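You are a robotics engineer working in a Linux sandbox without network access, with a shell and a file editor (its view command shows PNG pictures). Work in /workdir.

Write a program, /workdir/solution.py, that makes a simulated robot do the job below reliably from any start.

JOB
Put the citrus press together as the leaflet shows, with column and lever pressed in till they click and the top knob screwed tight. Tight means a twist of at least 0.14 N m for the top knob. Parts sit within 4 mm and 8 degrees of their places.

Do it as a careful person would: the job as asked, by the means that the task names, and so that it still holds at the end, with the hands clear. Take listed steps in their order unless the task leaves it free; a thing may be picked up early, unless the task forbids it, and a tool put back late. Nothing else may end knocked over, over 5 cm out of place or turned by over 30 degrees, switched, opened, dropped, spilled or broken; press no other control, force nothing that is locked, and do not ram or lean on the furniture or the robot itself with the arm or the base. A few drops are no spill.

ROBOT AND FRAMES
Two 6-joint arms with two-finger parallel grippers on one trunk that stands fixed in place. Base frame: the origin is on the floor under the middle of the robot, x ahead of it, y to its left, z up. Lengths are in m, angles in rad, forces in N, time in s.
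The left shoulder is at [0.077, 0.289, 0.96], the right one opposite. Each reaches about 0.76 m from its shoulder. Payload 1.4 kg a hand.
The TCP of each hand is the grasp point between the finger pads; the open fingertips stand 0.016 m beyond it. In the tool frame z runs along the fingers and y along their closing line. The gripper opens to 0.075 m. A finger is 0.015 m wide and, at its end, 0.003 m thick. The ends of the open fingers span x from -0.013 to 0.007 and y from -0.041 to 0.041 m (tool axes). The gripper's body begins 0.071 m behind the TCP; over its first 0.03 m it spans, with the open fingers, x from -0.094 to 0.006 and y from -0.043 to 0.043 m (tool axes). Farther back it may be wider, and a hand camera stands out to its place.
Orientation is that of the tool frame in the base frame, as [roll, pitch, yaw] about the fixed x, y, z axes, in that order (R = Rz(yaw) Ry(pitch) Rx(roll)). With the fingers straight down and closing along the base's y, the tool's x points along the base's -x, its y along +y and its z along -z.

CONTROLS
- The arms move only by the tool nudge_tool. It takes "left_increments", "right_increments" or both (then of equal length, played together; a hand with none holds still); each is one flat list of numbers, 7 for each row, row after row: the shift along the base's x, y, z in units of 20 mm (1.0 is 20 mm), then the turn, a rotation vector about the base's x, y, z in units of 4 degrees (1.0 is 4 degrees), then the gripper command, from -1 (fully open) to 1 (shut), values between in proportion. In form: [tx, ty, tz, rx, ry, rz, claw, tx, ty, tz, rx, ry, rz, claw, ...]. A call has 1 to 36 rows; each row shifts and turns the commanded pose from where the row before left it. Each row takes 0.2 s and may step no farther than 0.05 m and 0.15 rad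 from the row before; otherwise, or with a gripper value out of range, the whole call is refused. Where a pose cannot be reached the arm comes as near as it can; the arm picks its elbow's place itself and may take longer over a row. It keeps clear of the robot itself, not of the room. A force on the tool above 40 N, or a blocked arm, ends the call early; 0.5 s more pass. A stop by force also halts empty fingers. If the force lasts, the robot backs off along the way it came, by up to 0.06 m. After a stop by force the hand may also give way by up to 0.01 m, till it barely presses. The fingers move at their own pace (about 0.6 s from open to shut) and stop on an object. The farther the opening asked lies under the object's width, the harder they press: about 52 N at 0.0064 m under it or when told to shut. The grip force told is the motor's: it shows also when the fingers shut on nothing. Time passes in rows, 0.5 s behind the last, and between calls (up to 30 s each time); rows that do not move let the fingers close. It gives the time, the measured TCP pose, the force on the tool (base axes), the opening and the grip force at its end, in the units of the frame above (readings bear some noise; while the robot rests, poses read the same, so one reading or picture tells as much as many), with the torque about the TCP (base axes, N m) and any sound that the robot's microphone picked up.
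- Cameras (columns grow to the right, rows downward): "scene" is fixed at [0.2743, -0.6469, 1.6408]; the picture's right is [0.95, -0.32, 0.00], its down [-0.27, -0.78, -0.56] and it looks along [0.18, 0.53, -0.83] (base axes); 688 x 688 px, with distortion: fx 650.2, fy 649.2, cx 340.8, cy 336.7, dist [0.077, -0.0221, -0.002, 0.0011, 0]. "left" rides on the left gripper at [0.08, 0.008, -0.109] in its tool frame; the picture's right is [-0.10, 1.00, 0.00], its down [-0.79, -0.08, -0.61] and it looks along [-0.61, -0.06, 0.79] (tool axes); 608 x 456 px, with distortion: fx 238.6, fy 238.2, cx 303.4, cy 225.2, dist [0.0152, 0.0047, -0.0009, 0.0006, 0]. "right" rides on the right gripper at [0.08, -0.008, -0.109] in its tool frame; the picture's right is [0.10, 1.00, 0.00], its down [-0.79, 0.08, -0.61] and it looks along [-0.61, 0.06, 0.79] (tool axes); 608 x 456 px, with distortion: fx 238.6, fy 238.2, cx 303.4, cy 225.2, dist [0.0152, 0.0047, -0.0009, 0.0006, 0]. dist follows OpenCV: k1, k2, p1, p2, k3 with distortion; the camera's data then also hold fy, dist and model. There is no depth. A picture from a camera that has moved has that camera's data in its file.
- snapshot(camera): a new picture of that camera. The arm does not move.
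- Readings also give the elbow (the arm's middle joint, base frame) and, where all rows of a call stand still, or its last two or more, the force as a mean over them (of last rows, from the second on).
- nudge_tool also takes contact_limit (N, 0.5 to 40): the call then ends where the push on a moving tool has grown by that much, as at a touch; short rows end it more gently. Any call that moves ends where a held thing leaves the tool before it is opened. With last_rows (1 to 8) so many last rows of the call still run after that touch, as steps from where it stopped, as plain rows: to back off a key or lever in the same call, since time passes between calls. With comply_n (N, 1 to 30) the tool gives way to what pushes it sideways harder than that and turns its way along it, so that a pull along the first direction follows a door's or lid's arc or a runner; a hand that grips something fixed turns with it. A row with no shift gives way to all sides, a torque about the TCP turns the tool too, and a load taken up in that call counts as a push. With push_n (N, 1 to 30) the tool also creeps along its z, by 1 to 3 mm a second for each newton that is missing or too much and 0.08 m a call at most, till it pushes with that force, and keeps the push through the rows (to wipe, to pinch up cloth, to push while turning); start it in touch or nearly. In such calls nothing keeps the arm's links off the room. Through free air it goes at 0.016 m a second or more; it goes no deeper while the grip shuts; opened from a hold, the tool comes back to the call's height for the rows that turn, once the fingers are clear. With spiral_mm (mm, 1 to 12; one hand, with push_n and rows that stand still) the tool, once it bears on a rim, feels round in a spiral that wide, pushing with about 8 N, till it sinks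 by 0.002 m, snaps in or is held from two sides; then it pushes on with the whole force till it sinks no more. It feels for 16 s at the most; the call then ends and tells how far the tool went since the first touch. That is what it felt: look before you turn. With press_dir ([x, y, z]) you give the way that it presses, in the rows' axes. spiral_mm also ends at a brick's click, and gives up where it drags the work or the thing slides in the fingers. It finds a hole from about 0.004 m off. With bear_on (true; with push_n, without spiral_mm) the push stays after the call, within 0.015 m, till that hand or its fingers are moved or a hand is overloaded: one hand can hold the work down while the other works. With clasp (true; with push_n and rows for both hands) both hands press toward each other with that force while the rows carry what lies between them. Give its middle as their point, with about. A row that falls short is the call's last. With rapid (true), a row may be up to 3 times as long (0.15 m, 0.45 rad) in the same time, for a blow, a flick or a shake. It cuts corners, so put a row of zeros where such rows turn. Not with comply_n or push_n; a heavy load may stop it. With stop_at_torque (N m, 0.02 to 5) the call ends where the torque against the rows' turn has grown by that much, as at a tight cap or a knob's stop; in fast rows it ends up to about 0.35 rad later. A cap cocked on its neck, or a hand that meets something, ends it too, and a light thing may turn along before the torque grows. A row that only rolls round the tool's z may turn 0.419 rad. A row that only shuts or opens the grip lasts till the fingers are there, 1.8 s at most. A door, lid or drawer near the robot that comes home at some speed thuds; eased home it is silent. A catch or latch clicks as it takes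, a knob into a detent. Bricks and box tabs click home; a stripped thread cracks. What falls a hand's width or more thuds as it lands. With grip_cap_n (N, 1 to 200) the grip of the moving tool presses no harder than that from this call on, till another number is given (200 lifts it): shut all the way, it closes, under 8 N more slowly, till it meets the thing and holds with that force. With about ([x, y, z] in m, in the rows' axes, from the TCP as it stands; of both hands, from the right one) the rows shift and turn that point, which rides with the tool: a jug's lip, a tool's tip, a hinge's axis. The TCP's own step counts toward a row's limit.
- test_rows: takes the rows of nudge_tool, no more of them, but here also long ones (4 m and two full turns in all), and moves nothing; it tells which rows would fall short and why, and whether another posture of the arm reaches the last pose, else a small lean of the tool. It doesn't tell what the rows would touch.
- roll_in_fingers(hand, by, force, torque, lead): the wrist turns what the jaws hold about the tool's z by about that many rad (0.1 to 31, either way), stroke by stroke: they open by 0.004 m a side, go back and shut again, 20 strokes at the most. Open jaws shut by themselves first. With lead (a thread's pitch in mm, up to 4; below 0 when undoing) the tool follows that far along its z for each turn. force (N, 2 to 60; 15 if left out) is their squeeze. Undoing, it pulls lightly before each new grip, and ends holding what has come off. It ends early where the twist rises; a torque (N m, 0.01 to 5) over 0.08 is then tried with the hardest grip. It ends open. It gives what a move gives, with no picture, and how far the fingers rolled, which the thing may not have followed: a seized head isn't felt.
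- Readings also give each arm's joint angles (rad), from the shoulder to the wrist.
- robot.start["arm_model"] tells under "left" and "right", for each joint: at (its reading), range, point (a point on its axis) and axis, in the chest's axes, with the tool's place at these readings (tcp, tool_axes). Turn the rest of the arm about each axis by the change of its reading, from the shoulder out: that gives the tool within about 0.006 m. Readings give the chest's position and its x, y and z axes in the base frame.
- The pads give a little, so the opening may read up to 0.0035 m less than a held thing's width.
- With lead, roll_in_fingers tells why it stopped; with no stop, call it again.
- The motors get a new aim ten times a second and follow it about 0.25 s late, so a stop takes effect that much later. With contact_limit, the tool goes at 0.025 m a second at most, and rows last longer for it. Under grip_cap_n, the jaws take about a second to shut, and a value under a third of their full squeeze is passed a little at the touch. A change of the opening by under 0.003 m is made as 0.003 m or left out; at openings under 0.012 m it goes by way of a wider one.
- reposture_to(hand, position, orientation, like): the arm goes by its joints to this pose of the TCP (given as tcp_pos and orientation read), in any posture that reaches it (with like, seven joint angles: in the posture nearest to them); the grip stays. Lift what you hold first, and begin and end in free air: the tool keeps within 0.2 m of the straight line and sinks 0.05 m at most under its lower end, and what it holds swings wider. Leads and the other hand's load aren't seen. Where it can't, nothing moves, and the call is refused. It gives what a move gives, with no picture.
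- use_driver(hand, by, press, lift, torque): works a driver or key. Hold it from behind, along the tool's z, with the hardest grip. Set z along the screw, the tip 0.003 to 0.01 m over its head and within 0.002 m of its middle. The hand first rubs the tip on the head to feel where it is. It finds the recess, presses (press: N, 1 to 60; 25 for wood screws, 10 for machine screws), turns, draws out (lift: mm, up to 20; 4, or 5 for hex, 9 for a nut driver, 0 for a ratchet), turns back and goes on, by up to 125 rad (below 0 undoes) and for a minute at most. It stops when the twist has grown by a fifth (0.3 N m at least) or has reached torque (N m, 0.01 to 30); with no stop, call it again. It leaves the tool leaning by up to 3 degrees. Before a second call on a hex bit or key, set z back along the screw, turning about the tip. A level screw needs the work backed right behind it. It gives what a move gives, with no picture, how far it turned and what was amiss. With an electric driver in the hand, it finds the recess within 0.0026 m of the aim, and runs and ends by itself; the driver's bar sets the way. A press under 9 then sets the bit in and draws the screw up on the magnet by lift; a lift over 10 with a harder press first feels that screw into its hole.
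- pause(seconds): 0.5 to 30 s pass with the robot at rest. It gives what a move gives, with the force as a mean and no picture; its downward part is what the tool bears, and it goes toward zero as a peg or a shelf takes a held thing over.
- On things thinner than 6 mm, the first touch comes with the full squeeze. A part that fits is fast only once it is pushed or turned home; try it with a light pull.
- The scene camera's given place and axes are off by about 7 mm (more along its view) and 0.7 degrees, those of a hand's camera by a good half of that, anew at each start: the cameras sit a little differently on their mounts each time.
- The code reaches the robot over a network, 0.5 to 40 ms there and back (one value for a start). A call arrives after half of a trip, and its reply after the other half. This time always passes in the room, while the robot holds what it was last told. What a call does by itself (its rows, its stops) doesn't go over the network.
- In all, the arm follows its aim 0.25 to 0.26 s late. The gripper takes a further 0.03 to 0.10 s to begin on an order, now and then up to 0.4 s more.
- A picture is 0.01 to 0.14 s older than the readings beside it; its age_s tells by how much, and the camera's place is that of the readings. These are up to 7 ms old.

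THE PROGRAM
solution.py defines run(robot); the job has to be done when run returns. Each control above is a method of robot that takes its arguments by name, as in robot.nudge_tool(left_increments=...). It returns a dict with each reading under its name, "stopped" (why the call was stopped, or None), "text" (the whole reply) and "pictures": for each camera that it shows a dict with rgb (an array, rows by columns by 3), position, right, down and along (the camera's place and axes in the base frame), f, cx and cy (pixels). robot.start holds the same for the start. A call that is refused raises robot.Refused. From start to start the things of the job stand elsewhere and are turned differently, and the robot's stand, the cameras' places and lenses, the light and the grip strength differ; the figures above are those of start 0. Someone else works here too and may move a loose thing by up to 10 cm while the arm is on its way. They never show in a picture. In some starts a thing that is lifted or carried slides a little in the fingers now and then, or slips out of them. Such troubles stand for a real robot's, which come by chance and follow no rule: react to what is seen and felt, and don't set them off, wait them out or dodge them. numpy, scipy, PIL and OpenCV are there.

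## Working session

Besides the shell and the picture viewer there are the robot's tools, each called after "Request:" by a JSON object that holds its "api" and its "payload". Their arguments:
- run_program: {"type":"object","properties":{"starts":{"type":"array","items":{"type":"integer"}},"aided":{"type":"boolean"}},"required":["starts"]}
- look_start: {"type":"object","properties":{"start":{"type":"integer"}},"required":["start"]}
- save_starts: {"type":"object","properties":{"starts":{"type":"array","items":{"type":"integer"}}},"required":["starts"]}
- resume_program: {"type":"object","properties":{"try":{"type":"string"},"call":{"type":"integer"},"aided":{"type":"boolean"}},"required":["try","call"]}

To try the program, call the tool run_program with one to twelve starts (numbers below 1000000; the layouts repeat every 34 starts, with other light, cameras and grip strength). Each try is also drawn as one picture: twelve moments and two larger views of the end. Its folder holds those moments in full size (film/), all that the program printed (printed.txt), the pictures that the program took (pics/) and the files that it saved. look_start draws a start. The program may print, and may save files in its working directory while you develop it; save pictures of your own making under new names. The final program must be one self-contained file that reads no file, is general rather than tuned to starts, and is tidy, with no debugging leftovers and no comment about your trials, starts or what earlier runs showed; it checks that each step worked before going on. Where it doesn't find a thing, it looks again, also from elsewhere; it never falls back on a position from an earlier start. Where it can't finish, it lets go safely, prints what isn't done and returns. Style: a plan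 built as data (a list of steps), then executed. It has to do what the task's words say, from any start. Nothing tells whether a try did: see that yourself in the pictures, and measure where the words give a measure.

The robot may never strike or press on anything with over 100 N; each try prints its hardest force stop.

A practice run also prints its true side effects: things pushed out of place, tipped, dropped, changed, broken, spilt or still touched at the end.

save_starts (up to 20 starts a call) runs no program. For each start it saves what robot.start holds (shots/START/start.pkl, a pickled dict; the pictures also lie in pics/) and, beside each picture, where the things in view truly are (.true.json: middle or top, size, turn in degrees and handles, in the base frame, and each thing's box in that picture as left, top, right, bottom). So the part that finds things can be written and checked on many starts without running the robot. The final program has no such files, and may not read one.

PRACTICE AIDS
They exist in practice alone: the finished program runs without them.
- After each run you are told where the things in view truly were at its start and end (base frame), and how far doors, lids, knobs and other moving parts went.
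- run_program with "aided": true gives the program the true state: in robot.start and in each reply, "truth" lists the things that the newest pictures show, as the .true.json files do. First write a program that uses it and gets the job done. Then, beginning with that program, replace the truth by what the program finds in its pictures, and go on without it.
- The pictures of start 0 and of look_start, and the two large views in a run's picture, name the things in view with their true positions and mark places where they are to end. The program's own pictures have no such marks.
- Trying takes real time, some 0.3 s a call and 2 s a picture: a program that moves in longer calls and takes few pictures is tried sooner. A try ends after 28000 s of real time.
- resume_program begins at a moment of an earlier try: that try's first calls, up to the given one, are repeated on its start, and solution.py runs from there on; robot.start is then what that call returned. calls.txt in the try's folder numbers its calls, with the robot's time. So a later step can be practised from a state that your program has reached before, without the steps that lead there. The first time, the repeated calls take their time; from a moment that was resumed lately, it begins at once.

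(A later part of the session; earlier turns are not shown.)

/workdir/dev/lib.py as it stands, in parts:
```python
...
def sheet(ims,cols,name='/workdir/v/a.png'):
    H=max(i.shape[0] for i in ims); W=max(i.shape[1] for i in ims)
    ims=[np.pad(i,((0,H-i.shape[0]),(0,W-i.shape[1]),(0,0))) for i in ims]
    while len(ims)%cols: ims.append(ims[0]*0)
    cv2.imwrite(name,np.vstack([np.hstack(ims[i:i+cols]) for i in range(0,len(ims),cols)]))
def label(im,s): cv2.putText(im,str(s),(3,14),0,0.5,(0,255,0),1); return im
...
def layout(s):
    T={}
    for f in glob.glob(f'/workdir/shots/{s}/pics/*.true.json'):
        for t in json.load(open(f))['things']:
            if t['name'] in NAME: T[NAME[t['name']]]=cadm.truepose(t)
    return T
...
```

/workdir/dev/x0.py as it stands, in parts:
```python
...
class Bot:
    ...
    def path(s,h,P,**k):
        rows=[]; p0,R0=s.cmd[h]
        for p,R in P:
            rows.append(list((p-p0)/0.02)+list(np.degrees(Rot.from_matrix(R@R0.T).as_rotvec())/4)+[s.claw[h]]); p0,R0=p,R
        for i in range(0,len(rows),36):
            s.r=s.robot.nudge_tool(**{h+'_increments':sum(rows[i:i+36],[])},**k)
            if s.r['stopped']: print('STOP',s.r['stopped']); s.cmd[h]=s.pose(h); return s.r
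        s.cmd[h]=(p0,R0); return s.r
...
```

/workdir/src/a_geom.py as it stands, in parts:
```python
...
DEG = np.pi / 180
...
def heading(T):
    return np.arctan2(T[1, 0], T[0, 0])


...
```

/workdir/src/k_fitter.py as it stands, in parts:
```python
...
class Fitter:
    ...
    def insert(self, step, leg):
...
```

```bash
cd /workdir; cat src/i_finder.py src/j_hands.py
```

```text
# ---------------------------------------------------------------- finding things

SURVEY = [("left", (0.34, 0.27)), ("left", (0.58, 0.22)), ("left", (0.58, -0.05)), ("left", (0.34, 0.0)),
          ("right", (0.34, -0.22)), ("right", (0.58, -0.25)), ("right", (0.58, -0.52)), ("right", (0.34, -0.5))]
COLUMN_BODY = 0.204
SEARCHED = np.array([(0.1, -0.8), (0.95, 0.46)])


class Volume:
    """The colours that some pictures show at each point of a grid over the table, leaving out the things that are known."""

    def __init__(self, views, known, cell, height):
        self.cell, self.border = cell, 30
        self.low = np.r_[SEARCHED[0] - self.border * cell, TABLE_TOP + cell / 2]
        self.shape = np.r_[np.ceil(np.ptp(SEARCHED, axis=0) / cell) + 2 * self.border, np.ceil(height / cell)].astype(int)
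        cells = np.indices(self.shape[:2] - 2 * self.border).reshape(2, -1).T + self.border
        self.feet, self.spots = cells @ (self.shape[1] * self.shape[2], self.shape[2]), self.low[:2] + cells * cell
        self.tints, weights = np.zeros((self.shape.prod(), 6), np.float32), np.zeros(self.shape.prod(), np.float32)
        least = np.ones_like(weights)
        for view in views:
            clear = view.clear_of(known)
            for layer in range(self.shape[2]):
                points = np.c_[self.spots, np.full(len(cells), self.low[2] + layer * cell)]
                shown = np.flatnonzero(view.shows(points))
                u, v = view.cells(view.project(points[shown]))
                shown, tints = shown[clear[v, u]], view.tints[v, u][clear[v, u]].astype(np.float32)
                at, weight = self.feet[shown] + layer, np.minimum(view.focal[0] * MM / view.depth(points[shown]), 0.9) ** 2
                self.tints[at] += weight[:, None] * tints
                weights[at] += weight
                least[at] = np.minimum(least[at], tints[:, NOT_WOOD])
        wood = (self.tints[:, NOT_WOOD] < 0.3 * weights).reshape(self.shape)[..., 0]
        self.tints /= weights[:, None] + 0.015
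        self.filled = (self.tints[:, NOT_WOOD] + np.where(weights > 0, least, 0.5)) / 2
        patches, count = ndimage.label(ndimage.binary_opening(wood, iterations=2))
        self.table = np.zeros(wood.shape, np.uint8)
        if count:
            top = np.argwhere(patches == np.bincount(patches[patches > 0]).argmax())
            cv2.fillConvexPoly(self.table, cv2.convexHull(top[:, ::-1].astype(np.int32)), 1)

    def offsets(self, points):
        cells = np.round(points / self.cell - (0, 0, 0.5)).astype(int)
        return np.clip(cells, (-self.border, -self.border, 0), (self.border, self.border, self.shape[2] - 1)) @ (
            self.shape[1] * self.shape[2], self.shape[2], 1)

    def candidates(self, part, rest, count):
        """The poses at which the part's colours are there and the space around it is empty, best first."""
        chance, found, half = np.random.default_rng(0), [], self.shape[2] * self.cell / 2
        tinted = ndimage.maximum_filter(self.tints[:, part.tint].reshape(self.shape).max(2), 7)
        hopeful = np.flatnonzero((tinted * (self.table if part.pinches else 1)).ravel()[self.feet // self.shape[2]] > 0.35)
        rest = shift(*-carry(rest, part.mesh.centre)[:2]) @ rest
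        inside, outside = (chance.permutation(points[abs(carry(rest, points)[:, 2] - half) < half + slack])[:140]
                           for points, slack in ((part.hull, 0.002), (part.halo, 0)))
        turns = part.turns if abs(rest[2, 2]) > 0.99 else 1
        for yaw in np.arange(*part.headings / turns - (0, 0.01), np.clip(0.011 / part.mesh.radius, 0.08, 0.4)):
            T = rot_z(yaw) @ rest
            within, without, tints = self.offsets(carry(T, inside)), self.offsets(carry(T, outside)), part.tints(inside)
            likely = hopeful[self.tints[self.feet[hopeful, None] + within[:16], tints[:16]].mean(1) > 0.3]
            feet = self.feet[likely, None]
            score = self.tints[feet + within, tints].mean(1) - self.filled[feet + without].mean(1)
            found += [(score[k], shift(*self.spots[likely[k]], TABLE_TOP) @ T) for k in np.argsort(-score)[:300]]
        chosen = []
        for score, T in sorted(found, key=lambda one: -one[0]):
            if len(chosen) == count or score < 0.05:
                break
            if all(np.linalg.norm(carry(T, part.mesh.centre) - carry(kept, part.mesh.centre)) > max(0.025, 0.3 * part.mesh.radius)
                   or (abs(part.alike @ inv(kept)[None] @ T - np.eye(4))[:, :3, :3].max((1, 2)).min() > 0.7) for kept in chosen):
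                chosen.append(T)
        return chosen


def nearer_first(spot):
    return sorted(HANDS, key=lambda hand: np.linalg.norm(SHOULDER[hand] - spot))


def level(fit):
    return nudged(fit.expected, fit.twist * (1, 1, 0, 0, 0, 1))


class Finder:
    def __init__(self, rig):
        self.rig, self.belief, self.eyes = rig, rig.belief, []

    def look_over(self, hand, spot, distances):
        """A picture of a spot from well above it, and from elsewhere than before; None if there is no such place."""
        rig, target = self.rig, np.r_[spot, TABLE_TOP + 0.02][:3]
        rig.park(other_hand(hand))
        q, rays, aside = rig.viewpoints(hand, target, distances)
        new = np.min([np.linalg.norm(target + rays - eye, axis=1) for eye in self.eyes] + [np.full(len(q), 0.12)], 0)
        score = 2 * np.minimum(unit(rays)[:, 2], 0.9) + 8 * new - 0.5 * aside - 0.15 * np.linalg.norm(q - rig.joints(hand), axis=1)
        if not rig.travel_to_best(hand, q, score):
            return None
        self.eyes.append(self.belief.pose(hand + " camera")[:3, 3])
        return rig.picture(hand)

    def tour(self, stops, distances):
        """A picture of the whole scene, and one of each spot by the hand that is named with it."""
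        for hand in HANDS:
            self.rig.park(hand)
        views = [self.rig.picture("scene")] + [self.look_over(hand, spot, distances) for hand, spot in stops]
        return [view for view in views if view is not None and view.tints is not None]

    def close_ups(self, spot):
        near, far = nearer_first(spot)
        return self.tour([(far, spot), (near, spot), (near, spot)], (0.24, 0.3, 0.36))

    def missing(self):
        return [name for name in PARTS if name not in self.belief.local]

    def search(self, views=(), fallen=()):
        """Look till nothing is missing: in the given pictures first, then all over the table, from new places each time."""
        for attempt in range(not views, 4):
            if not self.missing():
                return
            views = self.tour(SURVEY, (0.34, 0.4) if attempt < 2 else (0.27, 0.34)) if attempt else views
            if "base" in self.missing():
                self.find_base(views)
            if "leaflet" in self.missing() and "base" in self.belief.local:
                self.find(["leaflet"], views, cell=0.008, height=0.03)
            if "base" in self.belief.local:
                self.find([name for name in self.missing() if name != "leaflet"], views, fallen)
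        if self.missing():
            raise Snag("not found: " + ", ".join(self.missing()))

    def revisit(self, views):
        """Go through earlier pictures, with the belief's arm put back to where each was taken."""
        for view in views:
            now = self.rig.joints(view.camera) if view.camera in HANDS else None
            if now is not None:
                self.belief.moved(view.camera, view.posture)
            view.pose = self.belief.pose(view.camera + " camera")
            yield view
            view.pose = self.belief.pose(view.camera + " camera")
            if now is not None:
                self.belief.moved(view.camera, now)

    def known(self):
        return [(PARTS[name].mesh, self.belief.pose(name)) for name in self.belief.parts()]

    def checked(self, part, T, views, on_table=True):
        """A candidate laid onto the edges of the pictures that show it best: how well it fits (1 as usual), and its better pose."""
        def size(view):
            points = carry(T, part.hull)
            return view.shows(points).mean() ** 2 * min(view.focal[0] * MM / max(view.depth(points.mean(0)), 0.05), 1.0)

        supports, phases, place = [], part.phases, max(4, 0.1 * part.mesh.radius / MM)
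        for view in sorted(views, key=size, reverse=True)[:4]:
            doubt = resting_doubt(part.name, place, 6) + spread_of(1.5, 0.3) if on_table else spread_of((2, 2, 5), (3, 3, 5))
            fit = max((Fit(view, part.mesh, T @ phase, doubt, self.known()) for phase in phases), key=lambda fit: fit.support)
            if fit.seen > 25:
                supports.append(fit.support / part.crisp)
                if supports[-1] > 0.6:
                    T, phases = level(fit) if on_table else fit.pose, phases[:1]
            if len(supports) == 2 and max(supports) < 0.5:
                break
        return (np.mean(sorted(supports)[-3:]) if len(supports) > 1 else 0.0), T

    def overlaps(self, part, T):
        points = carry(T, part.hull)
        return any((PARTS[name].solid.distance(carry(inv(self.belief.pose(name)), points)) < 0).mean() > 0.04
                   or (part.solid.distance(carry(inv(T) @ self.belief.pose(name), PARTS[name].hull)) < 0).mean() > 0.04
                   for name in self.belief.parts())

    def find(self, names, views, fallen=(), cell=0.005, height=0.065):
        """Take those of the named things into the belief that the pictures show, the clearest first."""
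        found, before = [], None
        while len(found) not in (before, len(names)):
            volume, before = Volume(list(self.revisit(views)), self.known(), cell, height), len(found)
            many = len(names) - before > 3 and not found
            options = [(*self.checked(part, T, views), part.name) for part in map(PARTS.get, names) if part.name not in found
                       for rest in (part.falls if part.name in fallen else [part.rest])
                       for T in volume.candidates(part, rest, 6 if many else 8)]
            for rating, T, name in sorted(options, key=lambda option: -option[0]):
                if rating > (0.85 if many else 0.68) and name not in found and not self.overlaps(PARTS[name], T):
                    self.admit(name, T, rating)
                    found.append(name)
        for view in self.revisit(views):
            self.rig.study(view, only=found)
        if "column" in found:
            self.turn_stud_right(views)

    def admit(self, name, T, rating):
        self.belief.put(name, T, resting_doubt(name, 5, 90 if len(PARTS[name].phases) > 1 else 4))
        self.rig.missed[name] = 0

    def find_among(self, name, poses, views):
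        """Take a part into the belief if the pictures show it near one of the poses; tells whether they do."""
        views = list(self.revisit(views))
        rating, T = max((self.checked(PARTS[name], T, views, False) for T in poses), key=lambda option: option[0])
        if rating > 0.72:
            self.belief.put(name, T, spread_of(3, 3))
            for view in self.revisit(views):
                self.rig.study(view, [name], only=[name])
        return rating > 0.72

    def turn_stud_right(self, views):
        """The column's ends look much alike; the stud's is the one where the middle reaches beyond the flanks."""
        for tip in carry(self.belief.pose("column"), np.outer((0, COLUMN_BODY), UP)):
            view = self.look_over(nearer_first(tip)[0], tip, (0.22, 0.27, 0.33))
            if view is not None and view.tints is not None:
                self.rig.study(view, ["column"])
                views = [*views, view]
        T, votes, weights = self.belief.pose("column"), np.zeros(2), np.zeros(2)
        for view, end in itertools.product(list(self.revisit(views)), (0, 1)):
            axis = carry(T, np.outer(end * COLUMN_BODY + (2 * end - 1) * np.arange(-8, 23) * MM, UP))
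            aside = 0.008 * unit(np.cross(T[:3, 2], axis[8] - view.pose[:3, 3]))
            lines = np.array([axis, axis + aside, axis - aside])
            if view.shows(lines).all():
                middle, *flanks = (view.tints[v, u, NOT_WOOD].sum(dtype=float) for u, v in map(view.cells, view.project(lines)))
                weight = (np.linalg.norm(np.diff(view.project(lines[1:, 8]), axis=0)) * np.linalg.norm(
                    np.diff(view.project(axis[[0, -1]]), axis=0))) ** 2
                votes[end] += weight * (middle - np.mean(flanks))
                weights[end] += weight
        beyond = (votes + 3e3 * 3.5) / (weights + 3e3)
        log('stud',beyond,weights)
        if beyond[0] > beyond[1]:
            self.belief.put("column", T @ shift(z=COLUMN_BODY) @ rot_x(np.pi), resting_doubt("column", 5, 1))
            for view in self.revisit(views):
                self.rig.study(view, only=["column"])

    def find_base(self, views):
        """The base is found in one picture alone; by it the cameras of all the others are set right."""
        part, options = PARTS["base"], []
        for view in self.revisit(views):
            for T in Volume([view], [], 0.008, 0.05).candidates(part, part.rest, 2):
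                fit = Fit(view, part.mesh, T, spread_of((10, 10, 6), (2, 2, 10)))
                options.append((fit.support * min(fit.seen, 150), fit.support, level(fit), view))
        _, support, T, first = max(options, key=lambda option: option[0], default=(0, 0, None, None))
        if support > 0.55:
            self.belief.put("base", T, resting_doubt("base", 30, 6))
            for view in self.revisit([first] + [view for view in views if view is not first]):
                self.belief.sight(view, "base", 0.5)

    def calibrate(self, hand):
        """Look at the base from two quite different postures, to learn how this arm's readings are off."""
        rig, centre = self.rig, carry(self.belief.pose("base"), PARTS["base"].mesh.centre)
        rig.park(other_hand(hand))
        for liking in (-1, 1):
            q, rays, aside = rig.viewpoints(hand, centre, (0.28, 0.34))
            score = (liking * np.linalg.norm(q - rig.joints(hand), axis=1) - 0.3 * aside - 3 * np.maximum(0.6 - unit(rays)[:, 2], 0)
                     - 9 * (self.belief.arms[hand].tool(q)[:, 2, 3] < TABLE_TOP + 0.12))
            if rig.travel_to_best(hand, q, score):
                rig.look(hand)


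# ---------------------------------------------------------------- taking and setting down

class Hands:
    """Takes parts up, looks at them in the fingers and sets them down."""

    def __init__(self, rig):
        self.rig, self.belief = rig, rig.belief
        self.name, self.held, self.origin = None, None, None

    def reach(self, hand, tool, ignore=()):
        q = self.belief.arms[hand].joints(tool)
        if leeway(q) < 0:
            raise Snag("out of reach")
        self.rig.travel(hand, q, ignore)

    def roomiest(self, hand, tool, width):
        """The opening with which the fingers pass down to a grasp with the most room."""
        room, tools = self.rig.room(hand), np.array([raised(tool, height) for height in np.linspace(0, 0.03, 5)])

        def worth(opening):
            points, radii = gripper_balls(round(opening, 3), True)
            return min(room.to_things(placed(tools, points), radii).min(), 0.008) - 0.03 * opening

        return max((jaw_gap(width, extra) for extra in (0.01, 0.014, 0.018, 0.024)), key=worth)

    def take(self, name, leg, force):
        rig, belief, hand = self.rig, self.belief, leg.hand

        def grasp(height=0.0):
            return raised(belief.pose(name) @ leg.variant @ leg.grasp, height)

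        rig.park(other_hand(hand))
        rig.jaws(hand, self.roomiest(hand, grasp(), leg.width), 200)
        self.reach(hand, grasp(PICK_RISE))
        for height, margin, within in ((0.025, 3.0, 0.002), (0.0, 1.0, 0.0015)):
            belief.loosen(name, spread_of((margin, margin, 0), (0, 0, margin * (PARTS[name].turns < 9))))
            fit = rig.look(hand, [name]).get(name)
            if fit and fit.seen > 30 and fit.support < 0.55 * PARTS[name].crisp:
                raise Snag(f"the {name} is not where it was")
            ended = rig.slide(hand, grasp(height))
            if ended:
                raise Snag(ended)
            rig.settle(hand, grasp(height), within, 0.0015 + height / 5, tries=3)
        if gap(rig.tool(hand), grasp())[0] > 0.005:
            raise Snag(f"the fingers do not get round the {name}")
        rig.jaws(hand, 0.0, force)
        if not max(leg.width - 0.005, 0.0005) < rig.opening(hand) < leg.width + 0.003:
            raise Snag(f"the fingers did not close on the {name}")
        self.name, self.held, self.origin = name, leg, belief.pose(name) @ leg.variant
        belief.hand_over(name, hand)
        belief.loosen(name, belief.in_fingers(name, (0.5, 3, 0.5), (3, 1, 3)))
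        belief.pin(name, hand, rig.tool(hand) @ inv(leg.variant @ leg.grasp), belief.in_fingers(name, (50, 0.3, 50), (0.7, 50, 0.7)))
        belief.arms[hand].mass = PARTS[name].mass
        rig.slide(hand, grasp(PICK_RISE))
        self.look_at_held()

    def holds(self):
        return self.held is not None and self.rig.opening(self.held.hand) > max(self.held.width - 0.007, 0.0005)

    def check_hold(self):
        if not self.holds():
            raise Snag(f"the {self.name} slipped out of the fingers")

    def look_at_held(self):
        self.check_hold()
        self.belief.loosen(self.name, self.belief.in_fingers(self.name, (1.5, 0.1, 1.5), (0.3, 2.5, 0.3)))
        self.rig.look(self.held.hand, [self.name])

    def tool_for(self, goal):
        self.check_hold()
        return goal @ inv(self.belief.local[self.name] @ self.held.variant)

    def set_down(self, goal):
        rig, hand, name, variant = self.rig, self.held.hand, self.name, self.held.variant
        self.reach(hand, self.tool_for(raised(goal, 0.04)))
        self.look_at_held()
        rig.slide(hand, self.tool_for(raised(goal, 0.008)))
        rig.settle(hand, self.tool_for(raised(goal, 0.005)), 0.003, 0.0015, tries=3)
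        rig.slide(hand, self.tool_for(raised(goal, -0.005)), 0.004)
        self.let_go()
        self.belief.put(name, goal @ inv(variant), resting_doubt(name, 4, 4))
        self.withdraw(hand)
        rig.look(hand, [name])

    def let_go(self):
        rig, hand = self.rig, self.held.hand
        self.belief.hand_over(self.name, None)
        self.belief.arms[hand].mass = 0.0
        rig.slide(hand, rig.tool(hand))
        rig.jaws(hand, jaw_gap(self.held.width, PICK_GAP), 200)
        self.name, self.held = None, None

    def give_up(self):
        """The held part is gone from the fingers."""
        self.belief.forget(self.name)
        self.belief.arms[self.held.hand].mass = 0.0
        self.name, self.held = None, None

    def free(self, hand):
        """Open the fingers if they are shut on something, and get them away from whatever is near."""
        rig = self.rig
        if rig.asked[hand] == 0:
            rig.jaws(hand, jaw_gap(rig.opening(hand), PICK_GAP), 200)
        if rig.room(hand, alone=True).clearance(rig.joints(hand), rig.opening(hand)) < 0.015:
            self.withdraw(hand)

    def way_out(self, hand, tool):
        """The tool pose at the end of the freest straight way out of this one, for the open fingers."""
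        room, options = self.rig.room(hand), [(-1.0, tool)]
        for back, up, length in itertools.product((0, 1, 3), (0, 1), (0.03, 0.06)):
            if back or up:
                way = unit(up * UP - back * tool[:3, 2])
                tools = np.array([shift(*way * d) @ tool for d in np.linspace(0.004, length, 8)])
                q = room.arm.joints(tools)
                if leeway(q).min() > 0:
                    clear = np.minimum(room.clearance(q, self.rig.opening(hand), True), 0.02)
                    options.append((4 * min(clear.min(), 0.004) + clear[-1] + 0.3 * clear.mean() + 0.01 * length, tools[-1]))
        return max(options, key=lambda option: option[0])[1]

    def withdraw(self, hand):
        self.rig.slide(hand, self.way_out(hand, self.rig.tool(hand)), 0.015)

    def enter(self, hand, tool, names):
        """Bring the open fingers round the first of the named parts, and look on the way."""
        local = inv(self.belief.pose(names[0])) @ tool
        self.reach(hand, self.way_out(hand, tool))
        self.rig.look(hand, names)
        self.rig.slide(hand, self.belief.pose(names[0]) @ local)

    def watch(self, hand, target, worker):
        """Bring the free hand's camera to where it sees the target past the working arm, from another side than that arm's own."""
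        rig = self.rig
        q, rays, aside = rig.viewpoints(hand, target, (0.17, 0.22, 0.28, 0.36))
        centres, radii = arm_balls(self.belief, worker, rig.opening(worker), loaded=False)
        lines = target + unit(rays)[:, None] * np.linspace(0.025, 0.2, 12)[:, None]
        past = np.minimum(Room.to_balls(lines, 0.0, centres, radii), 0.02)
        own = unit(self.belief.pose(worker + " camera")[:3, 3] - target)
        score = (60 * past - 6 * np.linalg.norm(rays, axis=1) - 1.5 * abs(unit(rays) @ own) - 0.4 * aside
                 - 2 * abs(unit(rays)[:, 2] - 0.3) - 0.1 * np.linalg.norm(q - rig.joints(hand), axis=1))
        return rig.travel_to_best(hand, q, score)
```

```bash
cd /workdir; cat src/k_fitter.py; cat dev/hook.py
```

```text
# ---------------------------------------------------------------- mounting

@dataclass
class Handle:
    """Where a standing part is pinched to press it in: a height on it, the point of the tool that goes there, the opening."""
    height: float
    point: tuple
    opening: float


@dataclass
class Step:
    """A part goes onto its host. It meets the host `entry` above its seat, is brought in `rise` above it and comes to rest at
    `rest` before it is pressed in by its handle or screwed down."""
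    part: str
    host: str
    entry: float
    rise: float
    rest: float = 0.0
    grip: float = 200
    handle: Handle = None
    screwed: bool = False


class Fitter:
    def __init__(self, rig):
        self.rig, self.belief, self.hands, self.finder = rig, rig.belief, Hands(rig), Finder(rig)
        self.area, self.clicks_before, self.tried = None, 0, []

    def stand_back(self):
        """Put back what is still held, and get both hands clear."""
        rig, hands = self.rig, self.hands
        with suppress(Snag):
            if hands.holds():
                hands.set_down(hands.origin)
        for hand in HANDS:
            with suppress(Snag):
                if not (hands.holds() and hands.held.hand == hand):
                    hands.free(hand)
                    rig.park(hand)

    def carry_out(self, step):
        """Do one step, and after a snag take stock and try anew."""
        self.tried, snagged = [], False
        for attempt in range(ATTEMPTS):
            try:
                if snagged:
                    self.take_stock(step)
                self.get_bearings(step)
                if self.hands.held or not self.seated(step):
                    self.mount(step)
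                if step.handle and not self.clicked():
                    self.press_home(step)
                if step.screwed:
                    self.screw(step)
                return self.belief.hand_over(step.part, step.host)
            except Snag as snag:
                print(f"{step.part}: {snag}")
                log('SNAG',snag)
                snagged = True
        raise Snag(f"the {step.part} could not be mounted")

    def get_bearings(self, step):
        """Find all things, at first and whenever one of them is no longer seen where it was."""
        rig, belief, finder = self.rig, self.belief, self.finder
        if self.area is None:
            finder.search()
            self.area = cv2.convexHull(np.vstack([carry(belief.pose(name), PARTS[name].hull)[:, :2] for name in PARTS
                                                  if name != "leaflet"]).astype(np.float32))[:, 0]
            for hand in HANDS:
                finder.calibrate(hand)
        if not self.hands.held:
            finder.search()
            rig.look("scene")
            for name in belief.parts(None):
                if rig.missed[name] > 1 and name != "base" and not (name == step.part and self.seated(step)):
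                    spot = carry(belief.pose(name), PARTS[name].mesh.centre)
                    log('doubted',name)
                    belief.forget(name)
                    finder.search(finder.close_ups(spot), [name])

    def take_stock(self, step):
        """After a snag: get the hands free and find out where the part has got to."""
        rig, hands, belief, name = self.rig, self.hands, self.belief, step.part
        for hand in HANDS:
            rig.anchor(hand)
        if hands.holds():
            return rig.park(other_hand(hands.held.hand))
        last = belief.pose(name) if name in belief.local else None
        if hands.held:
            hands.give_up()
        for hand in HANDS:
            hands.free(hand)
        if last is None or self.area is None:
            return
        seat = self.seat(step)
        belief.forget(name)
        on_host = np.linalg.norm(last[:2, 3] - seat[:2, 3]) < 0.02
        views = self.finder.close_ups(carry(seat, PARTS[name].mesh.centre) if on_host else
                                      np.r_[carry(last, PARTS[name].mesh.centre)[:2], TABLE_TOP + 0.02])
        heights = np.arange(step.rest, min(last[2, 3] - seat[2, 3], step.entry) + 0.012, 0.012)
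        if not (on_host and self.finder.find_among(name, [last] + [raised(seat, height) for height in heights], views)):
            self.finder.search(views, [name])

    def seat(self, step):
        """The pose that the part is to have, reckoned from its host."""
        host, base = PARTS[step.host], self.belief.pose("base")
        frame = min(self.belief.pose(step.host) @ host.alike @ inv(host.seat), key=lambda T: gap(T, base)[1])
        if host.turns > 4:
            frame = pose(self.belief.pose(step.host)[:3, 3], base[:3, :3]) @ inv(host.seat)
        return frame @ PARTS[step.part].seat

    def off_seat(self, step):
        seat, lies = self.seat(step), self.belief.pose(step.part)
        return min((twist_between(seat, T) for T in lies @ PARTS[step.part].alike), key=lambda twist: twist[3:] @ twist[3:])

    def seated(self, step):
        off = self.off_seat(step)
        return np.linalg.norm(off[:2]) < 0.0035 and -0.004 < off[2] < step.rest + 0.0035 and np.linalg.norm(off[3:]) < 7 * DEG

    def mount(self, step):
        """Take the part and bring it to its seat, by way of the table if no one grasp will do."""
        rig, hands = self.rig, self.hands
        while True:
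            off = self.off_seat(step)
            if hands.held and np.linalg.norm(off[:2]) < 0.015 and off[2] < step.rise - 0.005:
                rig.slide(hands.held.hand, raised(rig.tool(hands.held.hand), step.rise - off[2]), 0.007)
            ways = Ways(self.belief, step.part, self.seat(step), step.rise, self.area, hands.held, self.tried)
            worn = hands.held and sum(leg is hands.held for leg in self.tried) > 2
            leg = (worn and ways.by_table()) or ways.best()
            if leg is None:
                raise Snag(f"no way to bring the {step.part} to its seat")
            self.tried.append(hands.held or leg)
            if not hands.held:
                hands.take(step.part, leg, step.grip)
            elif leg.final:
                return self.insert(step, leg)
            else:
                hands.set_down(leg.goal)

    def insert(self, step, leg):
        rig, hands, belief, hand, name = self.rig, self.hands, self.belief, leg.hand, step.part
        turn, helper = inv(self.seat(step)) @ leg.goal, other_hand(hand)

        def at(height):
            return hands.tool_for(raised(self.seat(step) @ turn, height))

        def height():
            return self.off_seat(step)[2]

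        def sunk_to(level, pushes):
            for force, stir in pushes:
                if height() < level:
                    break
                rig.trim(hand, -self.off_seat(step)[:3] * (1, 1, 0))
                rig.press(hand, at(height() - 0.001), force, stir, 2 + int(stir / 0.00025))
                self.trace(step, level)
            return height() < level

        hands.reach(hand, at(step.rise))
        hands.look_at_held()
        rig.slide(hand, at(step.entry + 0.008))
        watched = hands.watch(helper, carry(self.seat(step), (0, 0, step.entry + 0.005)), hand)
        self.clicks_before = rig.clicks
        for attempt in range(4):
            hands.check_hold()
            rig.look(helper if watched else "scene", [name, step.host])
            rig.look(hand, [name, step.host])
            rig.settle(hand, at(step.entry + 0.003), point=belief.local[name][:3, 3])
            rig.slide(hand, at(step.entry - 0.001), 0.002)
            self.trace(step, step.entry - 0.001)
            if sunk_to(max(step.entry - 0.006, step.rest + 0.002), FEELING):
                break
            rig.slide(hand, at(step.entry + 0.008))
        else:
            raise Snag(f"the {name} does not go in")
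        for level in np.arange(step.rest, height() - 0.002, 0.025)[::-1]:
            rig.slide(hand, at(level), 0.007)
            self.trace(step, level)
            if not sunk_to(level + 0.008, UNJAMMING):
                raise Snag(f"the {name} jams")
        rig.press(hand, at(step.rest), 4)
        self.trace(step, 0)
        if step.screwed:
            self.start_thread(hand, at(step.rest))
        elif step.handle:
            self.bear_down(hand, 21, 0.003)
        hands.let_go()
        hands.withdraw(hand)
        belief.loosen(name, spread_of((1, 1, 3), (1, 1, 1)))
        rig.look(hand, [name])
        if watched:
            rig.look(helper, [name])
        self.trace(step, 0)
        if not self.seated(step) or rig.missed[name] > 1:
            raise Snag(f"the {name} is not on its seat")

    def trace(self, step, level):
        pass

    def clicked(self):
        return self.rig.clicks > self.clicks_before

    def bear_down(self, hand, most, give):
        """Push down harder and harder till a click is heard, the part slides in the fingers or the arm is strained too far."""
        rig, goal = self.rig, self.rig.tool(hand)
        for force in np.arange(9, min(most, 0.36 / rig.strain(hand, rig.joints(hand))), 3.7):
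            if self.clicked() or rig.tool(hand)[2, 3] < goal[2, 3] - give - 0.002:
                break
            rig.jab(hand, goal, force)
            log('jab',force,tw(goal,rig.tool(hand)),self.clicked())

    def press_home(self, step):
        """Pinch a part that stands loose in its socket from above, and press it in."""
        rig, hands, belief, name, handle = self.rig, self.hands, self.belief, step.part, step.handle
        spot, options = carry(belief.pose(name), (0, 0, handle.height)), []
        for hand in HANDS:
            room = rig.room(hand, alone=True)
            for tilt, turn in itertools.product(np.arange(10, 91, 5) * DEG, np.arange(-90, 91, 15) * DEG):
                axes = aimed(np.arctan2(*(spot - SHOULDER[hand])[1::-1]) + turn, tilt)
                tool = pose(spot - axes @ handle.point, axes)
                q = room.arm.joints(np.array([tool, raised(tool, 0.03)]))
                if leeway(q).min() > 0.2 and room.clearance(q, handle.opening, True).min() > 0.001:
                    options.append((rig.strain(hand, q[0]) * rig.chance.uniform(1, 1.2) + 0.001 * abs(turn), hand, tool))
        if not options:
            raise Snag(f"no way to press the {name} in")
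        _, hand, tool = min(options, key=lambda option: option[0])
        grasp = inv(belief.pose(name)) @ tool
        rig.park(other_hand(hand))
        rig.jaws(hand, handle.opening, 200)
        hands.enter(hand, belief.pose(name) @ grasp, [name])
        rig.settle(hand, belief.pose(name) @ grasp, 0.001, tries=4)
        rig.jaws(hand, 0.0)
        self.bear_down(hand, 48, 0.007)
        rig.jaws(hand, handle.opening)
        hands.withdraw(hand)
        rig.look(hand, [name])
        if not self.clicked():
            raise Snag(f"the {name} does not click")

    def start_thread(self, hand, tool):
        """Turn the held knob onto its thread as far as the arm can."""
        rig, name = self.rig, self.hands.name
        axis, room = pose(self.belief.pose(name)[:3, 3]), rig.room(hand, [name])
        q = room.arm.joints(np.array([axis @ rot_z(-k * 6 * DEG) @ inv(axis) @ tool for k in range(1, 9)]))
        able = leeway(q) > 0.15
        able[able] = room.clearance(q[able], rig.opening(hand) + PICK_GAP) > 0.008
        if able[0]:
            rig.follow(hand, q[np.cumprod(able) > 0])

    def screw(self, step):
        """Run the knob down with a light grip that slips when it is home, then twist it tight with a firm one."""
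        rig, hands, belief, name = self.rig, self.hands, self.belief, step.part
        sweep = widest_sweep(belief, name)
        if sweep is None:
            raise Snag(f"no way to turn the {name}")
        hand, span, wide = sweep.hand, sweep.first - sweep.last, jaw_gap(sweep.width, PICK_GAP)
        middle = sweep.first - span / 2

        def at(angle):
            return sweep.tool(belief.pose(name)[:3, 3], angle)

        def swing(end):
            start = middle + wrap(heading(rig.tool(hand) @ inv(sweep.grasp)) - middle)
            angles = np.linspace(start, end, 2 + int(abs(end - start) / 0.125))[1:]
            return rig.follow(hand, belief.arms[hand].joints(np.array([at(angle) for angle in angles])))

        def regrip(end):
            rig.jaws(hand, wide, 200)
            ended = swing(end)
            if ended:
                raise Snag(ended)

        def height():
            belief.loosen(name, spread_of((0.1, 0.1, 1.5), 0.1))
            rig.look(hand, [name])
            return self.off_seat(step)[2]

        def twisted_tight():
            start = middle + min(span / 2, 25 * DEG)
            swing(start)
            swing(start - 3 * DEG)
            idle = max(rig.twisting(hand), 0.05)
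            rig.jaws(hand, 0.0, 40)
            for angle in start - np.arange(4 * DEG, min(span, 42 * DEG), 1.2 * DEG):
                if swing(angle) or rig.twisting(hand) > idle + TIGHT:
                    break
            tight = rig.twisting(hand) > idle + TIGHT
            log('tight',tight,idle,rig.twisting(hand),(start-angle)/DEG)
            regrip(middle)
            return tight

        rig.park(other_hand(hand))
        rig.jaws(hand, wide, 200)
        hands.enter(hand, at(middle), [name])
        for _ in range(14):
            rig.settle(hand, at(middle), 0.0015, 0.002, tries=2)
            to_go = height() / PITCH * 2 * np.pi
            log('to go',to_go)
            if to_go < 4 and twisted_tight():
                return hands.withdraw(hand)
            swing(sweep.first)
            strokes = int(np.clip(to_go / span + 1, 1, 9 / span + 1))
            for stroke in range(strokes):
                rig.jaws(hand, 0.0, 12)
                swing(sweep.last)
                regrip(middle if stroke == strokes - 1 else sweep.first)
        raise Snag(f"the {name} does not get tight")


PITCH, TIGHT, ATTEMPTS = 1.25 * MM, 0.28, 8
FEELING = [(2, 0), (3, 0), (3, 0.001), (3, 0.0015), (4, 0.002), (4, 0.0035), (6, 0.002)]
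UNJAMMING = [(5, 0), (7, 0.002), (10, 0.003)]

PLAN = [
    Step("column", "base", 0.027, 0.045, rest=0.001, handle=Handle(0.211, (0.003, 0, 0.012), 0.022)),
    Step("cup", "base", 0.003, 0.03, grip=20),
    Step("spacer", "column", 0.177, 0.2),
    Step("ring arm", "column", 0.137, 0.16),
    Step("funnel", "ring arm", 0.022, 0.045, grip=30),
    Step("strainer", "funnel", 0.012, 0.04, grip=25),
    Step("spring", "column", 0.11, 0.133, grip=20),
    Step("head", "column", 0.062, 0.085),
    Step("buffer", "column", 0.017, 0.04, grip=20),
    Step("knob", "column", 0.012, 0.025, rest=0.008, screwed=True),
    Step("lever", "head", 0.0206, 0.035, rest=0.001, handle=Handle(0.108, (-0.003, 0, 0.004), 0.04)),
]


def run(robot):
    fitter, left = Fitter(Rig(robot)), list(PLAN)
    try:
        while left:
            fitter.carry_out(left[0])
            left.pop(0)
    except Snag as snag:
        print(f"Stopped: {snag}. Not mounted: {', '.join(step.part for step in left)}.")
    fitter.stand_back()


# ======================= DEV HOOKS
import pickle, os, time, hashlib
np.set_printoptions(precision=1,suppress=True,linewidth=200)
_NAME={'press base':'base','ring arm':'ring arm','press head':'head','square spacer':'spacer','rubber buffer':'buffer','juice cup':'cup','juice funnel':'funnel','strainer cone':'strainer','top knob':'knob','return spring':'spring','square column':'column','press lever':'lever','press leaflet':'leaflet'}
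_CEN={'base':(0,-55,22.5),'ring arm':(0,-51,13.5),'head':(7,-47.5,22.5),'column':(0,0,108),'lever':(0,0,71),'leaflet':(0,0,132.5)}
def _truepose(t):
    n=_NAME[t['name']]; c=np.array(_CEN.get(n,(0,0,t['size'][2]*500)))*MM; R=rot_z(t['yaw']*DEG)
    if n=='column': R=R@rot_y(-np.pi/2)
    if n=='lever': R=R@rot_x(-np.pi/2)
    ctr=np.array(t['centre'])
    if n not in('column','lever') and abs(t['foot_top_z'][0]-0.74)<0.0006: ctr[2]=0.74+c[2]
    return shift(*ctr)@R@shift(*-c)
_LOG=open('log.txt','w'); _T0=time.time(); _RIG=[]; _TRUTH={}; _N=[0]
def log(*a): print('%6.1f'%(_RIG[0].reply['t'] if _RIG else 0),*a,file=_LOG,flush=True)
def tw(A,B): t=twist_between(A,B); return np.r_[t[:3]*1e3,t[3:]/DEG]
try:
    for _n,_g in pickle.load(open(_GRASPS,'rb')).items(): PARTS[_n].__dict__['grasps']=_g
except Exception as e: print('no grasp cache',e)
class _Robot:
    def __init__(s,r): s.r=r; s.start=r.start; s.Refused=r.Refused; s.keep(r.start)
    def keep(s,r):
        for t in r.get('truth') or []:
            if t['name'] in _NAME: _TRUTH[_NAME[t['name']]]=t
    def __getattr__(s,k):
        def f(**a):
            r=getattr(s.r,k)(**a); s.keep(r); _N[0]+=1
            odd={k:v for k,v in r.items() if v and not any(x in k for x in('tcp_pos','orientation','wrist_force','moment','opening','grasp_force','joint','elbow','chest','mean force','pictures','truth')) and k not in('t','text','stops so far') and not k.startswith('stopped in')}
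            if odd and k!='snapshot': log('  REPLY',_N[0],odd)
            return r
        return f
_vi=View.__init__
def _v(s,c,p): _vi(s,c,p); s.rgb=np.asarray(p['rgb'],np.uint8)
View.__init__=_v
import resource
_init=Rig.__init__
def _i(s,robot): _init(s,_Robot(robot)); _RIG[:]=[s]
Rig.__init__=_i
_study=Rig.study; os.makedirs('o',exist_ok=True)
def _s(s,view,first=(),**k):
    if k: return _study(s,view,first,**k)
    import copy
    pickle.dump((view.camera,view.rgb.astype(np.uint8),view.focal,view.middle,view.lens,view.told,s.belief.__dict__|{'arms':{h:a.__dict__ for h,a in s.belief.arms.items()}},{h:s.opening(h) for h in HANDS},dict(_TRUTH)),open(f'o/{_N[0]:04d}_{view.camera}.pkl','wb'))
    F=_study(s,view,first); view.pose=s.belief.pose(view.camera+' camera')
    im=cv2.resize(view.rgb[...,::-1].astype(np.uint8),None,fx=2,fy=2,interpolation=cv2.INTER_CUBIC)
    for n,f in F.items():
        if len(f.trace) and n in s.belief.local:
            for p in view.project(carry(s.belief.pose(n),f.trace.points)): cv2.circle(im,tuple(np.round(((p+0.5)*2-0.5)*4).astype(int)),2,(0,255,0) if f.good else (0,0,255),-1,cv2.LINE_AA,2)
    cv2.imwrite(f'o/{_N[0]:04d}_{view.camera}.jpg',im[:560] if view.camera!='scene' else im,[1,88])
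    log(' look',_N[0],view.camera,' '.join(f"{n[:3]}{'' if f.good else '!'}:{f.support:.2f}/{f.surprise:.1f}" for n,f in F.items() if f.seen))
    return F
Rig.study=_s
def truth(*names):
    r=_RIG[0]; r.robot.snapshot(camera='scene')
    for n in names: t=_TRUTH[n]; log('  TRUTH',n,t['centre'],t['yaw'],t['tilt'],t['foot_top_z'],{k:v for k,v in t.items() if k not in('name','centre','yaw','tilt','foot_top_z','size')})

def checkpoint(tag,**more):
    r=_RIG[0]; r.note(r.robot.pause(seconds=0.5))
    d={k:v for k,v in r.__dict__.items() if k not in('robot','reply','belief')}
    b=r.belief.__dict__|{'arms':{h:a.__dict__ for h,a in r.belief.arms.items()}}
    pickle.dump((d,b,_N[0],dict(_TRUTH),more),open(f'cp_{_N[0]}.pkl','wb')); log('CHECKPOINT',tag,_N[0])
def restore(robot,path):
    d,b,_N[0],t,more=pickle.load(open(path,'rb')); _TRUTH.update(t)
    r=Rig.__new__(Rig); r.__dict__.update(d); r.robot=_Robot(robot); r.belief=B=Belief(); arms=b.pop('arms'); B.__dict__.update(b)
    for h in HANDS: B.arms[h].__dict__.update(arms[h])
    r.__dict__.setdefault('adrift',{h:False for h in HANDS}); r.__dict__.setdefault('clicks',0); r.note(robot.start); r.__dict__.setdefault('wanted',{h:r.joints(h) for h in HANDS}); _RIG[:]=[r]; return r,more
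def wrench(rig,h):
    r=rig.reply; return np.r_[r[h+'_wrist_force'],r[h+'_moment']]
def _tr(s,step,level):
    h=s.hands.held.hand if s.hands.held else None; o=s.off_seat(step)
    log('  z',round(level*1e3),'off',np.r_[o[:3]*1e3,o[3:]/DEG],'F',wrench(s.rig,h)[:3] if h else '','push %.0f'%(9.81*(s.belief.arms[h].mass-s.belief.arms[h].load)) if h else '')
Fitter.trace=_tr
def _wrap(cls,name,fmt):
    f=getattr(cls,name)
    def g(s,*a,**k):
        t=time.process_time(); n=_N[0]; r=f(s,*a,**k); m=fmt(s,r,*a)
        if m is not None: log(name,m,'cpu %.1f calls %d'%(time.process_time()-t,_N[0]-n))
        return r
    setattr(cls,name,g)
def _azt(T):
    out=np.cross(T[:3,1],UP); return round(np.arctan2(out[1],out[0])/DEG),round(np.arctan2(T[:3,2]@unit(out),-T[2,2])/DEG)
_wrap(Ways,'best',lambda s,r:r and f'{s.part.name} {r.hand} cost {r.cost:.1f} final {r.final} w {r.width*1e3:.0f} at {r.grasp[:3,3]*1e3} pick {_azt(s.lies@r.variant@r.grasp)} place {_azt(r.goal@r.grasp)} {r.goal[:2,3]*1e3}')
_wrap(Hands,'take',lambda s,r,name,leg,*a:f'{name} opening {s.rig.opening(leg.hand)*1e3:.1f} inhand {tw(leg.grasp,inv(s.belief.local[name]@leg.variant))} F {wrench(s.rig,leg.hand)[:3]} dz {tw(s.rig.reading(leg.hand),s.rig.aim[leg.hand])[2]:.1f}')
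_wrap(Rig,'settle',lambda s,r,h,goal,*a:f'{r} {tw(goal,s.tool(h))} bias {s.bias[h]*1e3}')
_wrap(Hands,'watch',lambda s,r,h,target,w:f'{r} {(s.belief.pose(h+" camera")[:3,3]-target)*1e3}')
_MOV=open('moves.txt','w'); _play=Rig.play
def _p(s,hand,aims,**o):
    n=_N[0]; r=_play(s,hand,aims,**o); q=backward(hand,aims[-1])
    with np.printoptions(precision=3): a=str(s.joints(hand))
    print(n+1,_N[0],hand[0],len(aims),a,'dq',(q-s.joints(hand))*1e3,'F',wrench(s,hand),'op %.1f'%(s.opening(hand)*1e3),(r or '')[:60],file=_MOV,flush=True); return r
Rig.play=_p
_wrap(Finder,'admit',lambda s,r,name,T,rating:f'{name} {rating:.2f} {carry(T,PARTS[name].mesh.centre)*1e3} up {T[2,:3]}')
_wrap(Finder,'find_among',lambda s,r,name,*a:f'{name} {r}')
_wrap(Finder,'search',lambda s,r,*a:'done' if a or not hasattr(s,'_once') and not setattr(s,'_once',1) else None)
_wrap(Ways,'by_table',lambda s,r:r and f'{s.part.name} {r.hand} cost {r.cost:.1f}')
_co=Fitter.carry_out
def _c(s,step):
    log('=====',step.part); _co(s,step); log('DONE',step.part,'off',s.off_seat(step)*[1e3,1e3,1e3,57,57,57]); checkpoint(step.part,area=s.area,done=PLAN.index(step)+1,eyes=s.finder.eyes,clicks_before=s.clicks_before)
Fitter.carry_out=_c
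def run(robot):
    done=0
    if robot.start['t']>1:
        f=open('/workdir/dev/cp').read().split(); rig,more=restore(robot,f'/workdir/runs/{f[0]}/cp_{f[1]}.pkl'); fitter=Fitter(rig)
        fitter.area,done,fitter.finder.eyes,fitter.clicks_before=more['area'],more['done'],more['eyes'],more['clicks_before']
    else: fitter=Fitter(Rig(robot))
    left=PLAN[done:]
    try:
        while left: fitter.carry_out(left[0]); left.pop(0)
    except Snag as snag: print(f"Stopped: {snag}. Not mounted: {', '.join(step.part for step in left)}."); log('STOPPED',snag)
    except Exception:
        import traceback; log(traceback.format_exc()); raise
    fitter.stand_back(); log('END cpu',round(time.process_time()),'wall',round(time.time()-_T0),'calls',_N[0],'MB',resource.getrusage(0).ru_maxrss//1024)
_ws=widest_sweep
def widest_sweep(*a):
    t=time.process_time(); r=_ws(*a); log('sweep',r and (r.hand,_azt(r.grasp),r.grasp[:3,3]*1e3,round(r.first/DEG),round(r.last/DEG)),'cpu %.1f'%(time.process_time()-t)); return r
```

```bash
cd /workdir; cat dev/t9.py dev/lib.py; cat dev/lg; ls shots/5 shots/5/pics; python - <<'E'
import json
for s in range(0,34,4):
    import glob
    names={}
    for f in glob.glob(f'/workdir/shots/{s}/**/*.true.json',recursive=True):
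        d=json.load(open(f))
        d=d if isinstance(d,list) else d.get('things',d)
        for t in d: names[t['name']]=t
    print(s,[ (n,names[n]['centre'],names[n]['yaw']) for n in names if 'leaf' in n], len(names))
E
```

```text
from lib import *
import resource
cached()
def world(s):
    B=Belief(); L=layout(s)
    for h in HANDS: B.moved(h,PARKED[h])
    for n,T in L.items(): B.put(n,T,np.eye(6))
    area=cv2.convexHull(np.vstack([carry(B.pose(n),PARTS[n].hull)[:,:2] for n in PARTS if n!='leaflet']).astype(np.float32))[:,0]
    return B,area
if __name__=='__main__':
  for s in map(int,sys.argv[1:]):
    B,area=world(s); out=[]; t=time.time()
    for st in PLAN:
        n=st.part; goal=B.pose('base')@PARTS[n].seat; W=Ways(B,n,goal,st.rise,area); leg=W.best()
        if leg is None:
            out.append(n+' NONE:'+' '.join(h[0]+('p' if len(cheapest_grasps(W.price,[W.sources[h]])[0]) else '-')+('g' if len(cheapest_grasps(W.price,[W.sinks[h]])[0]) else '-') for h in HANDS))
        elif leg.cost>3.5 or not leg.final: out.append(f'{n} {leg.hand[0]}{leg.cost:.1f}{"" if leg.final else "T"}')
        B.put(n,goal,np.eye(6))
    print(s,' | '.join(out),'(%ds %dMB)'%(time.time()-t,resource.getrusage(0).ru_maxrss//1024),flush=True)
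import sys,glob,pickle
sys.path.insert(0,'/workdir/dev')
for f in sorted(glob.glob('/workdir/src/*.py')): exec(compile(open(f).read(),f,'exec'))
_vi=View.__init__
def _v(s,c,p): _vi(s,c,p); s.rgb=np.asarray(p['rgb'],np.uint8)
View.__init__=_v
def log(*a): print(*a)
np.set_printoptions(precision=2,suppress=True,linewidth=170)
def draw(view,items,sc=2,crop=None):
    im=cv2.resize(view.rgb[...,::-1].astype(np.uint8),None,fx=sc,fy=sc,interpolation=cv2.INTER_CUBIC)
    for u,col in items:
        for p in u: cv2.circle(im,tuple(np.round(((p+0.5)*sc-0.5)*4).astype(int)),2,col,-1,cv2.LINE_AA,2)
    if crop is not None:
        x0,y0,x1,y1=[int(c*sc) for c in crop]; im=np.pad(im,((900,900),(900,900),(0,0)))[y0+900:y1+900,x0+900:x1+900]
    return np.ascontiguousarray(im)
def sheet(ims,cols,name='/workdir/v/a.png'):
    H=max(i.shape[0] for i in ims); W=max(i.shape[1] for i in ims)
    ims=[np.pad(i,((0,H-i.shape[0]),(0,W-i.shape[1]),(0,0))) for i in ims]
    while len(ims)%cols: ims.append(ims[0]*0)
    cv2.imwrite(name,np.vstack([np.hstack(ims[i:i+cols]) for i in range(0,len(ims),cols)]))
def label(im,s): cv2.putText(im,str(s),(3,14),0,0.5,(0,255,0),1); return im
import json,time,hashlib,os
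import cadm
NAME={k:(v if v!='ring' else 'ring arm') for k,v in cadm.NAME.items()}
def layout(s):
    T={}
    for f in glob.glob(f'/workdir/shots/{s}/pics/*.true.json'):
        for t in json.load(open(f))['things']:
            if t['name'] in NAME: T[NAME[t['name']]]=cadm.truepose(t)
    return T
def cached():
    key=open('/workdir/dev/gkey').read().strip(); f=f'/workdir/dev/gr_{key}.pkl'
    if not os.path.exists(f): pickle.dump({n:p.grasps for n,p in PARTS.items() if p.pinches},open(f,'wb'))
    for n,g in pickle.load(open(f,'rb')).items(): PARTS[n].__dict__['grasps']=g
def azt(T): 
    z=T[:3,2]; x=-T[:3,0]; y=T[:3,1]; out=np.cross(y,UP); return round(np.arctan2(out[1],out[0])/DEG),round(np.arctan2(z@unit(out),-z[2])/DEG)

def state(f):
    cam,rgb,focal,middle,lens,told,b,op,truth=pickle.load(open(f,'rb'))
    v=View(cam,dict(rgb=rgb,f=focal[0],fy=focal[1],cx=middle[0],cy=middle[1],dist=lens,position=told[:3,3],right=told[:3,0],down=told[:3,1],along=told[:3,2]))
    B=Belief(); arms=b.pop('arms'); B.__dict__.update(b)
    for h in HANDS: B.arms[h].__dict__.update(arms[h])
    r=Rig.__new__(Rig); r.belief=B; r.reply={h+'_opening':op[h] for h in HANDS}; r.mask(v); return r,v,truth
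def tw(A,B): t=twist_between(A,B); return np.r_[t[:3]*1e3,t[3:]/DEG]
#!/bin/bash
# lg run [from-pattern] [n]: log without the long look lines
sed -n "/${2:-.}/,\$p" /workdir/runs/$1*/log.txt | sed -E 's/  +/ /g; s/cpu [0-9.]+ //' | awk '/ look /{print substr($0,1,'${W:-0}'); next} {print substr($0,1,170)}' | grep -v '^$' | head -${3:-90}
shots/5:
pics
start.pkl

shots/5/pics:
000_left.json
000_left.png
000_left.true.json
000_right.json
000_right.png
000_right.true.json
000_scene.json
000_scene.png
000_scene.true.json
0 [] 12
4 [] 12
8 [] 12
12 [] 12
16 [] 12
20 [] 12
24 [] 12
28 [] 12
32 [] 12
```

```bash
cd /workdir; grep -h "admit leaflet" runs/*/log.txt | cut -c1-100; python - <<'E'
import sys; sys.path.insert(0,'dev')
from lib import *
for s in range(34):
    L=layout(s)
    if 'leaflet' in L: print(s,L['leaflet'][:3,3],heading(L['leaflet'])/DEG)
ims=[label(cv2.resize(cv2.imread(f'shots/{s}/pics/000_scene.png'),(330,330),interpolation=cv2.INTER_AREA),s) for s in (0,1,5,15,21,28,29,33)]
sheet(ims,4)
E
```

```text
  26.2 admit leaflet 1.15 [753.7 -65.1 872.5] up [0. 0. 1.] cpu 0.0 calls 0
  27.3 admit leaflet 1.25 [ 764.5 -180.5  872.5] up [0. 0. 1.] cpu 0.0 calls 0
  27.6 admit leaflet 1.15 [727.1 -62.1 872.5] up [0. 0. 1.] cpu 0.0 calls 0
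  27.2 admit leaflet 1.16 [794.  -70.4 872.5] up [0. 0. 1.] cpu 0.0 calls 0
17 [ 0.68 -0.23  0.74] -88.0
19 [ 0.7  -0.11  0.74] -91.0
23 [ 0.73 -0.23  0.74] -88.0
```

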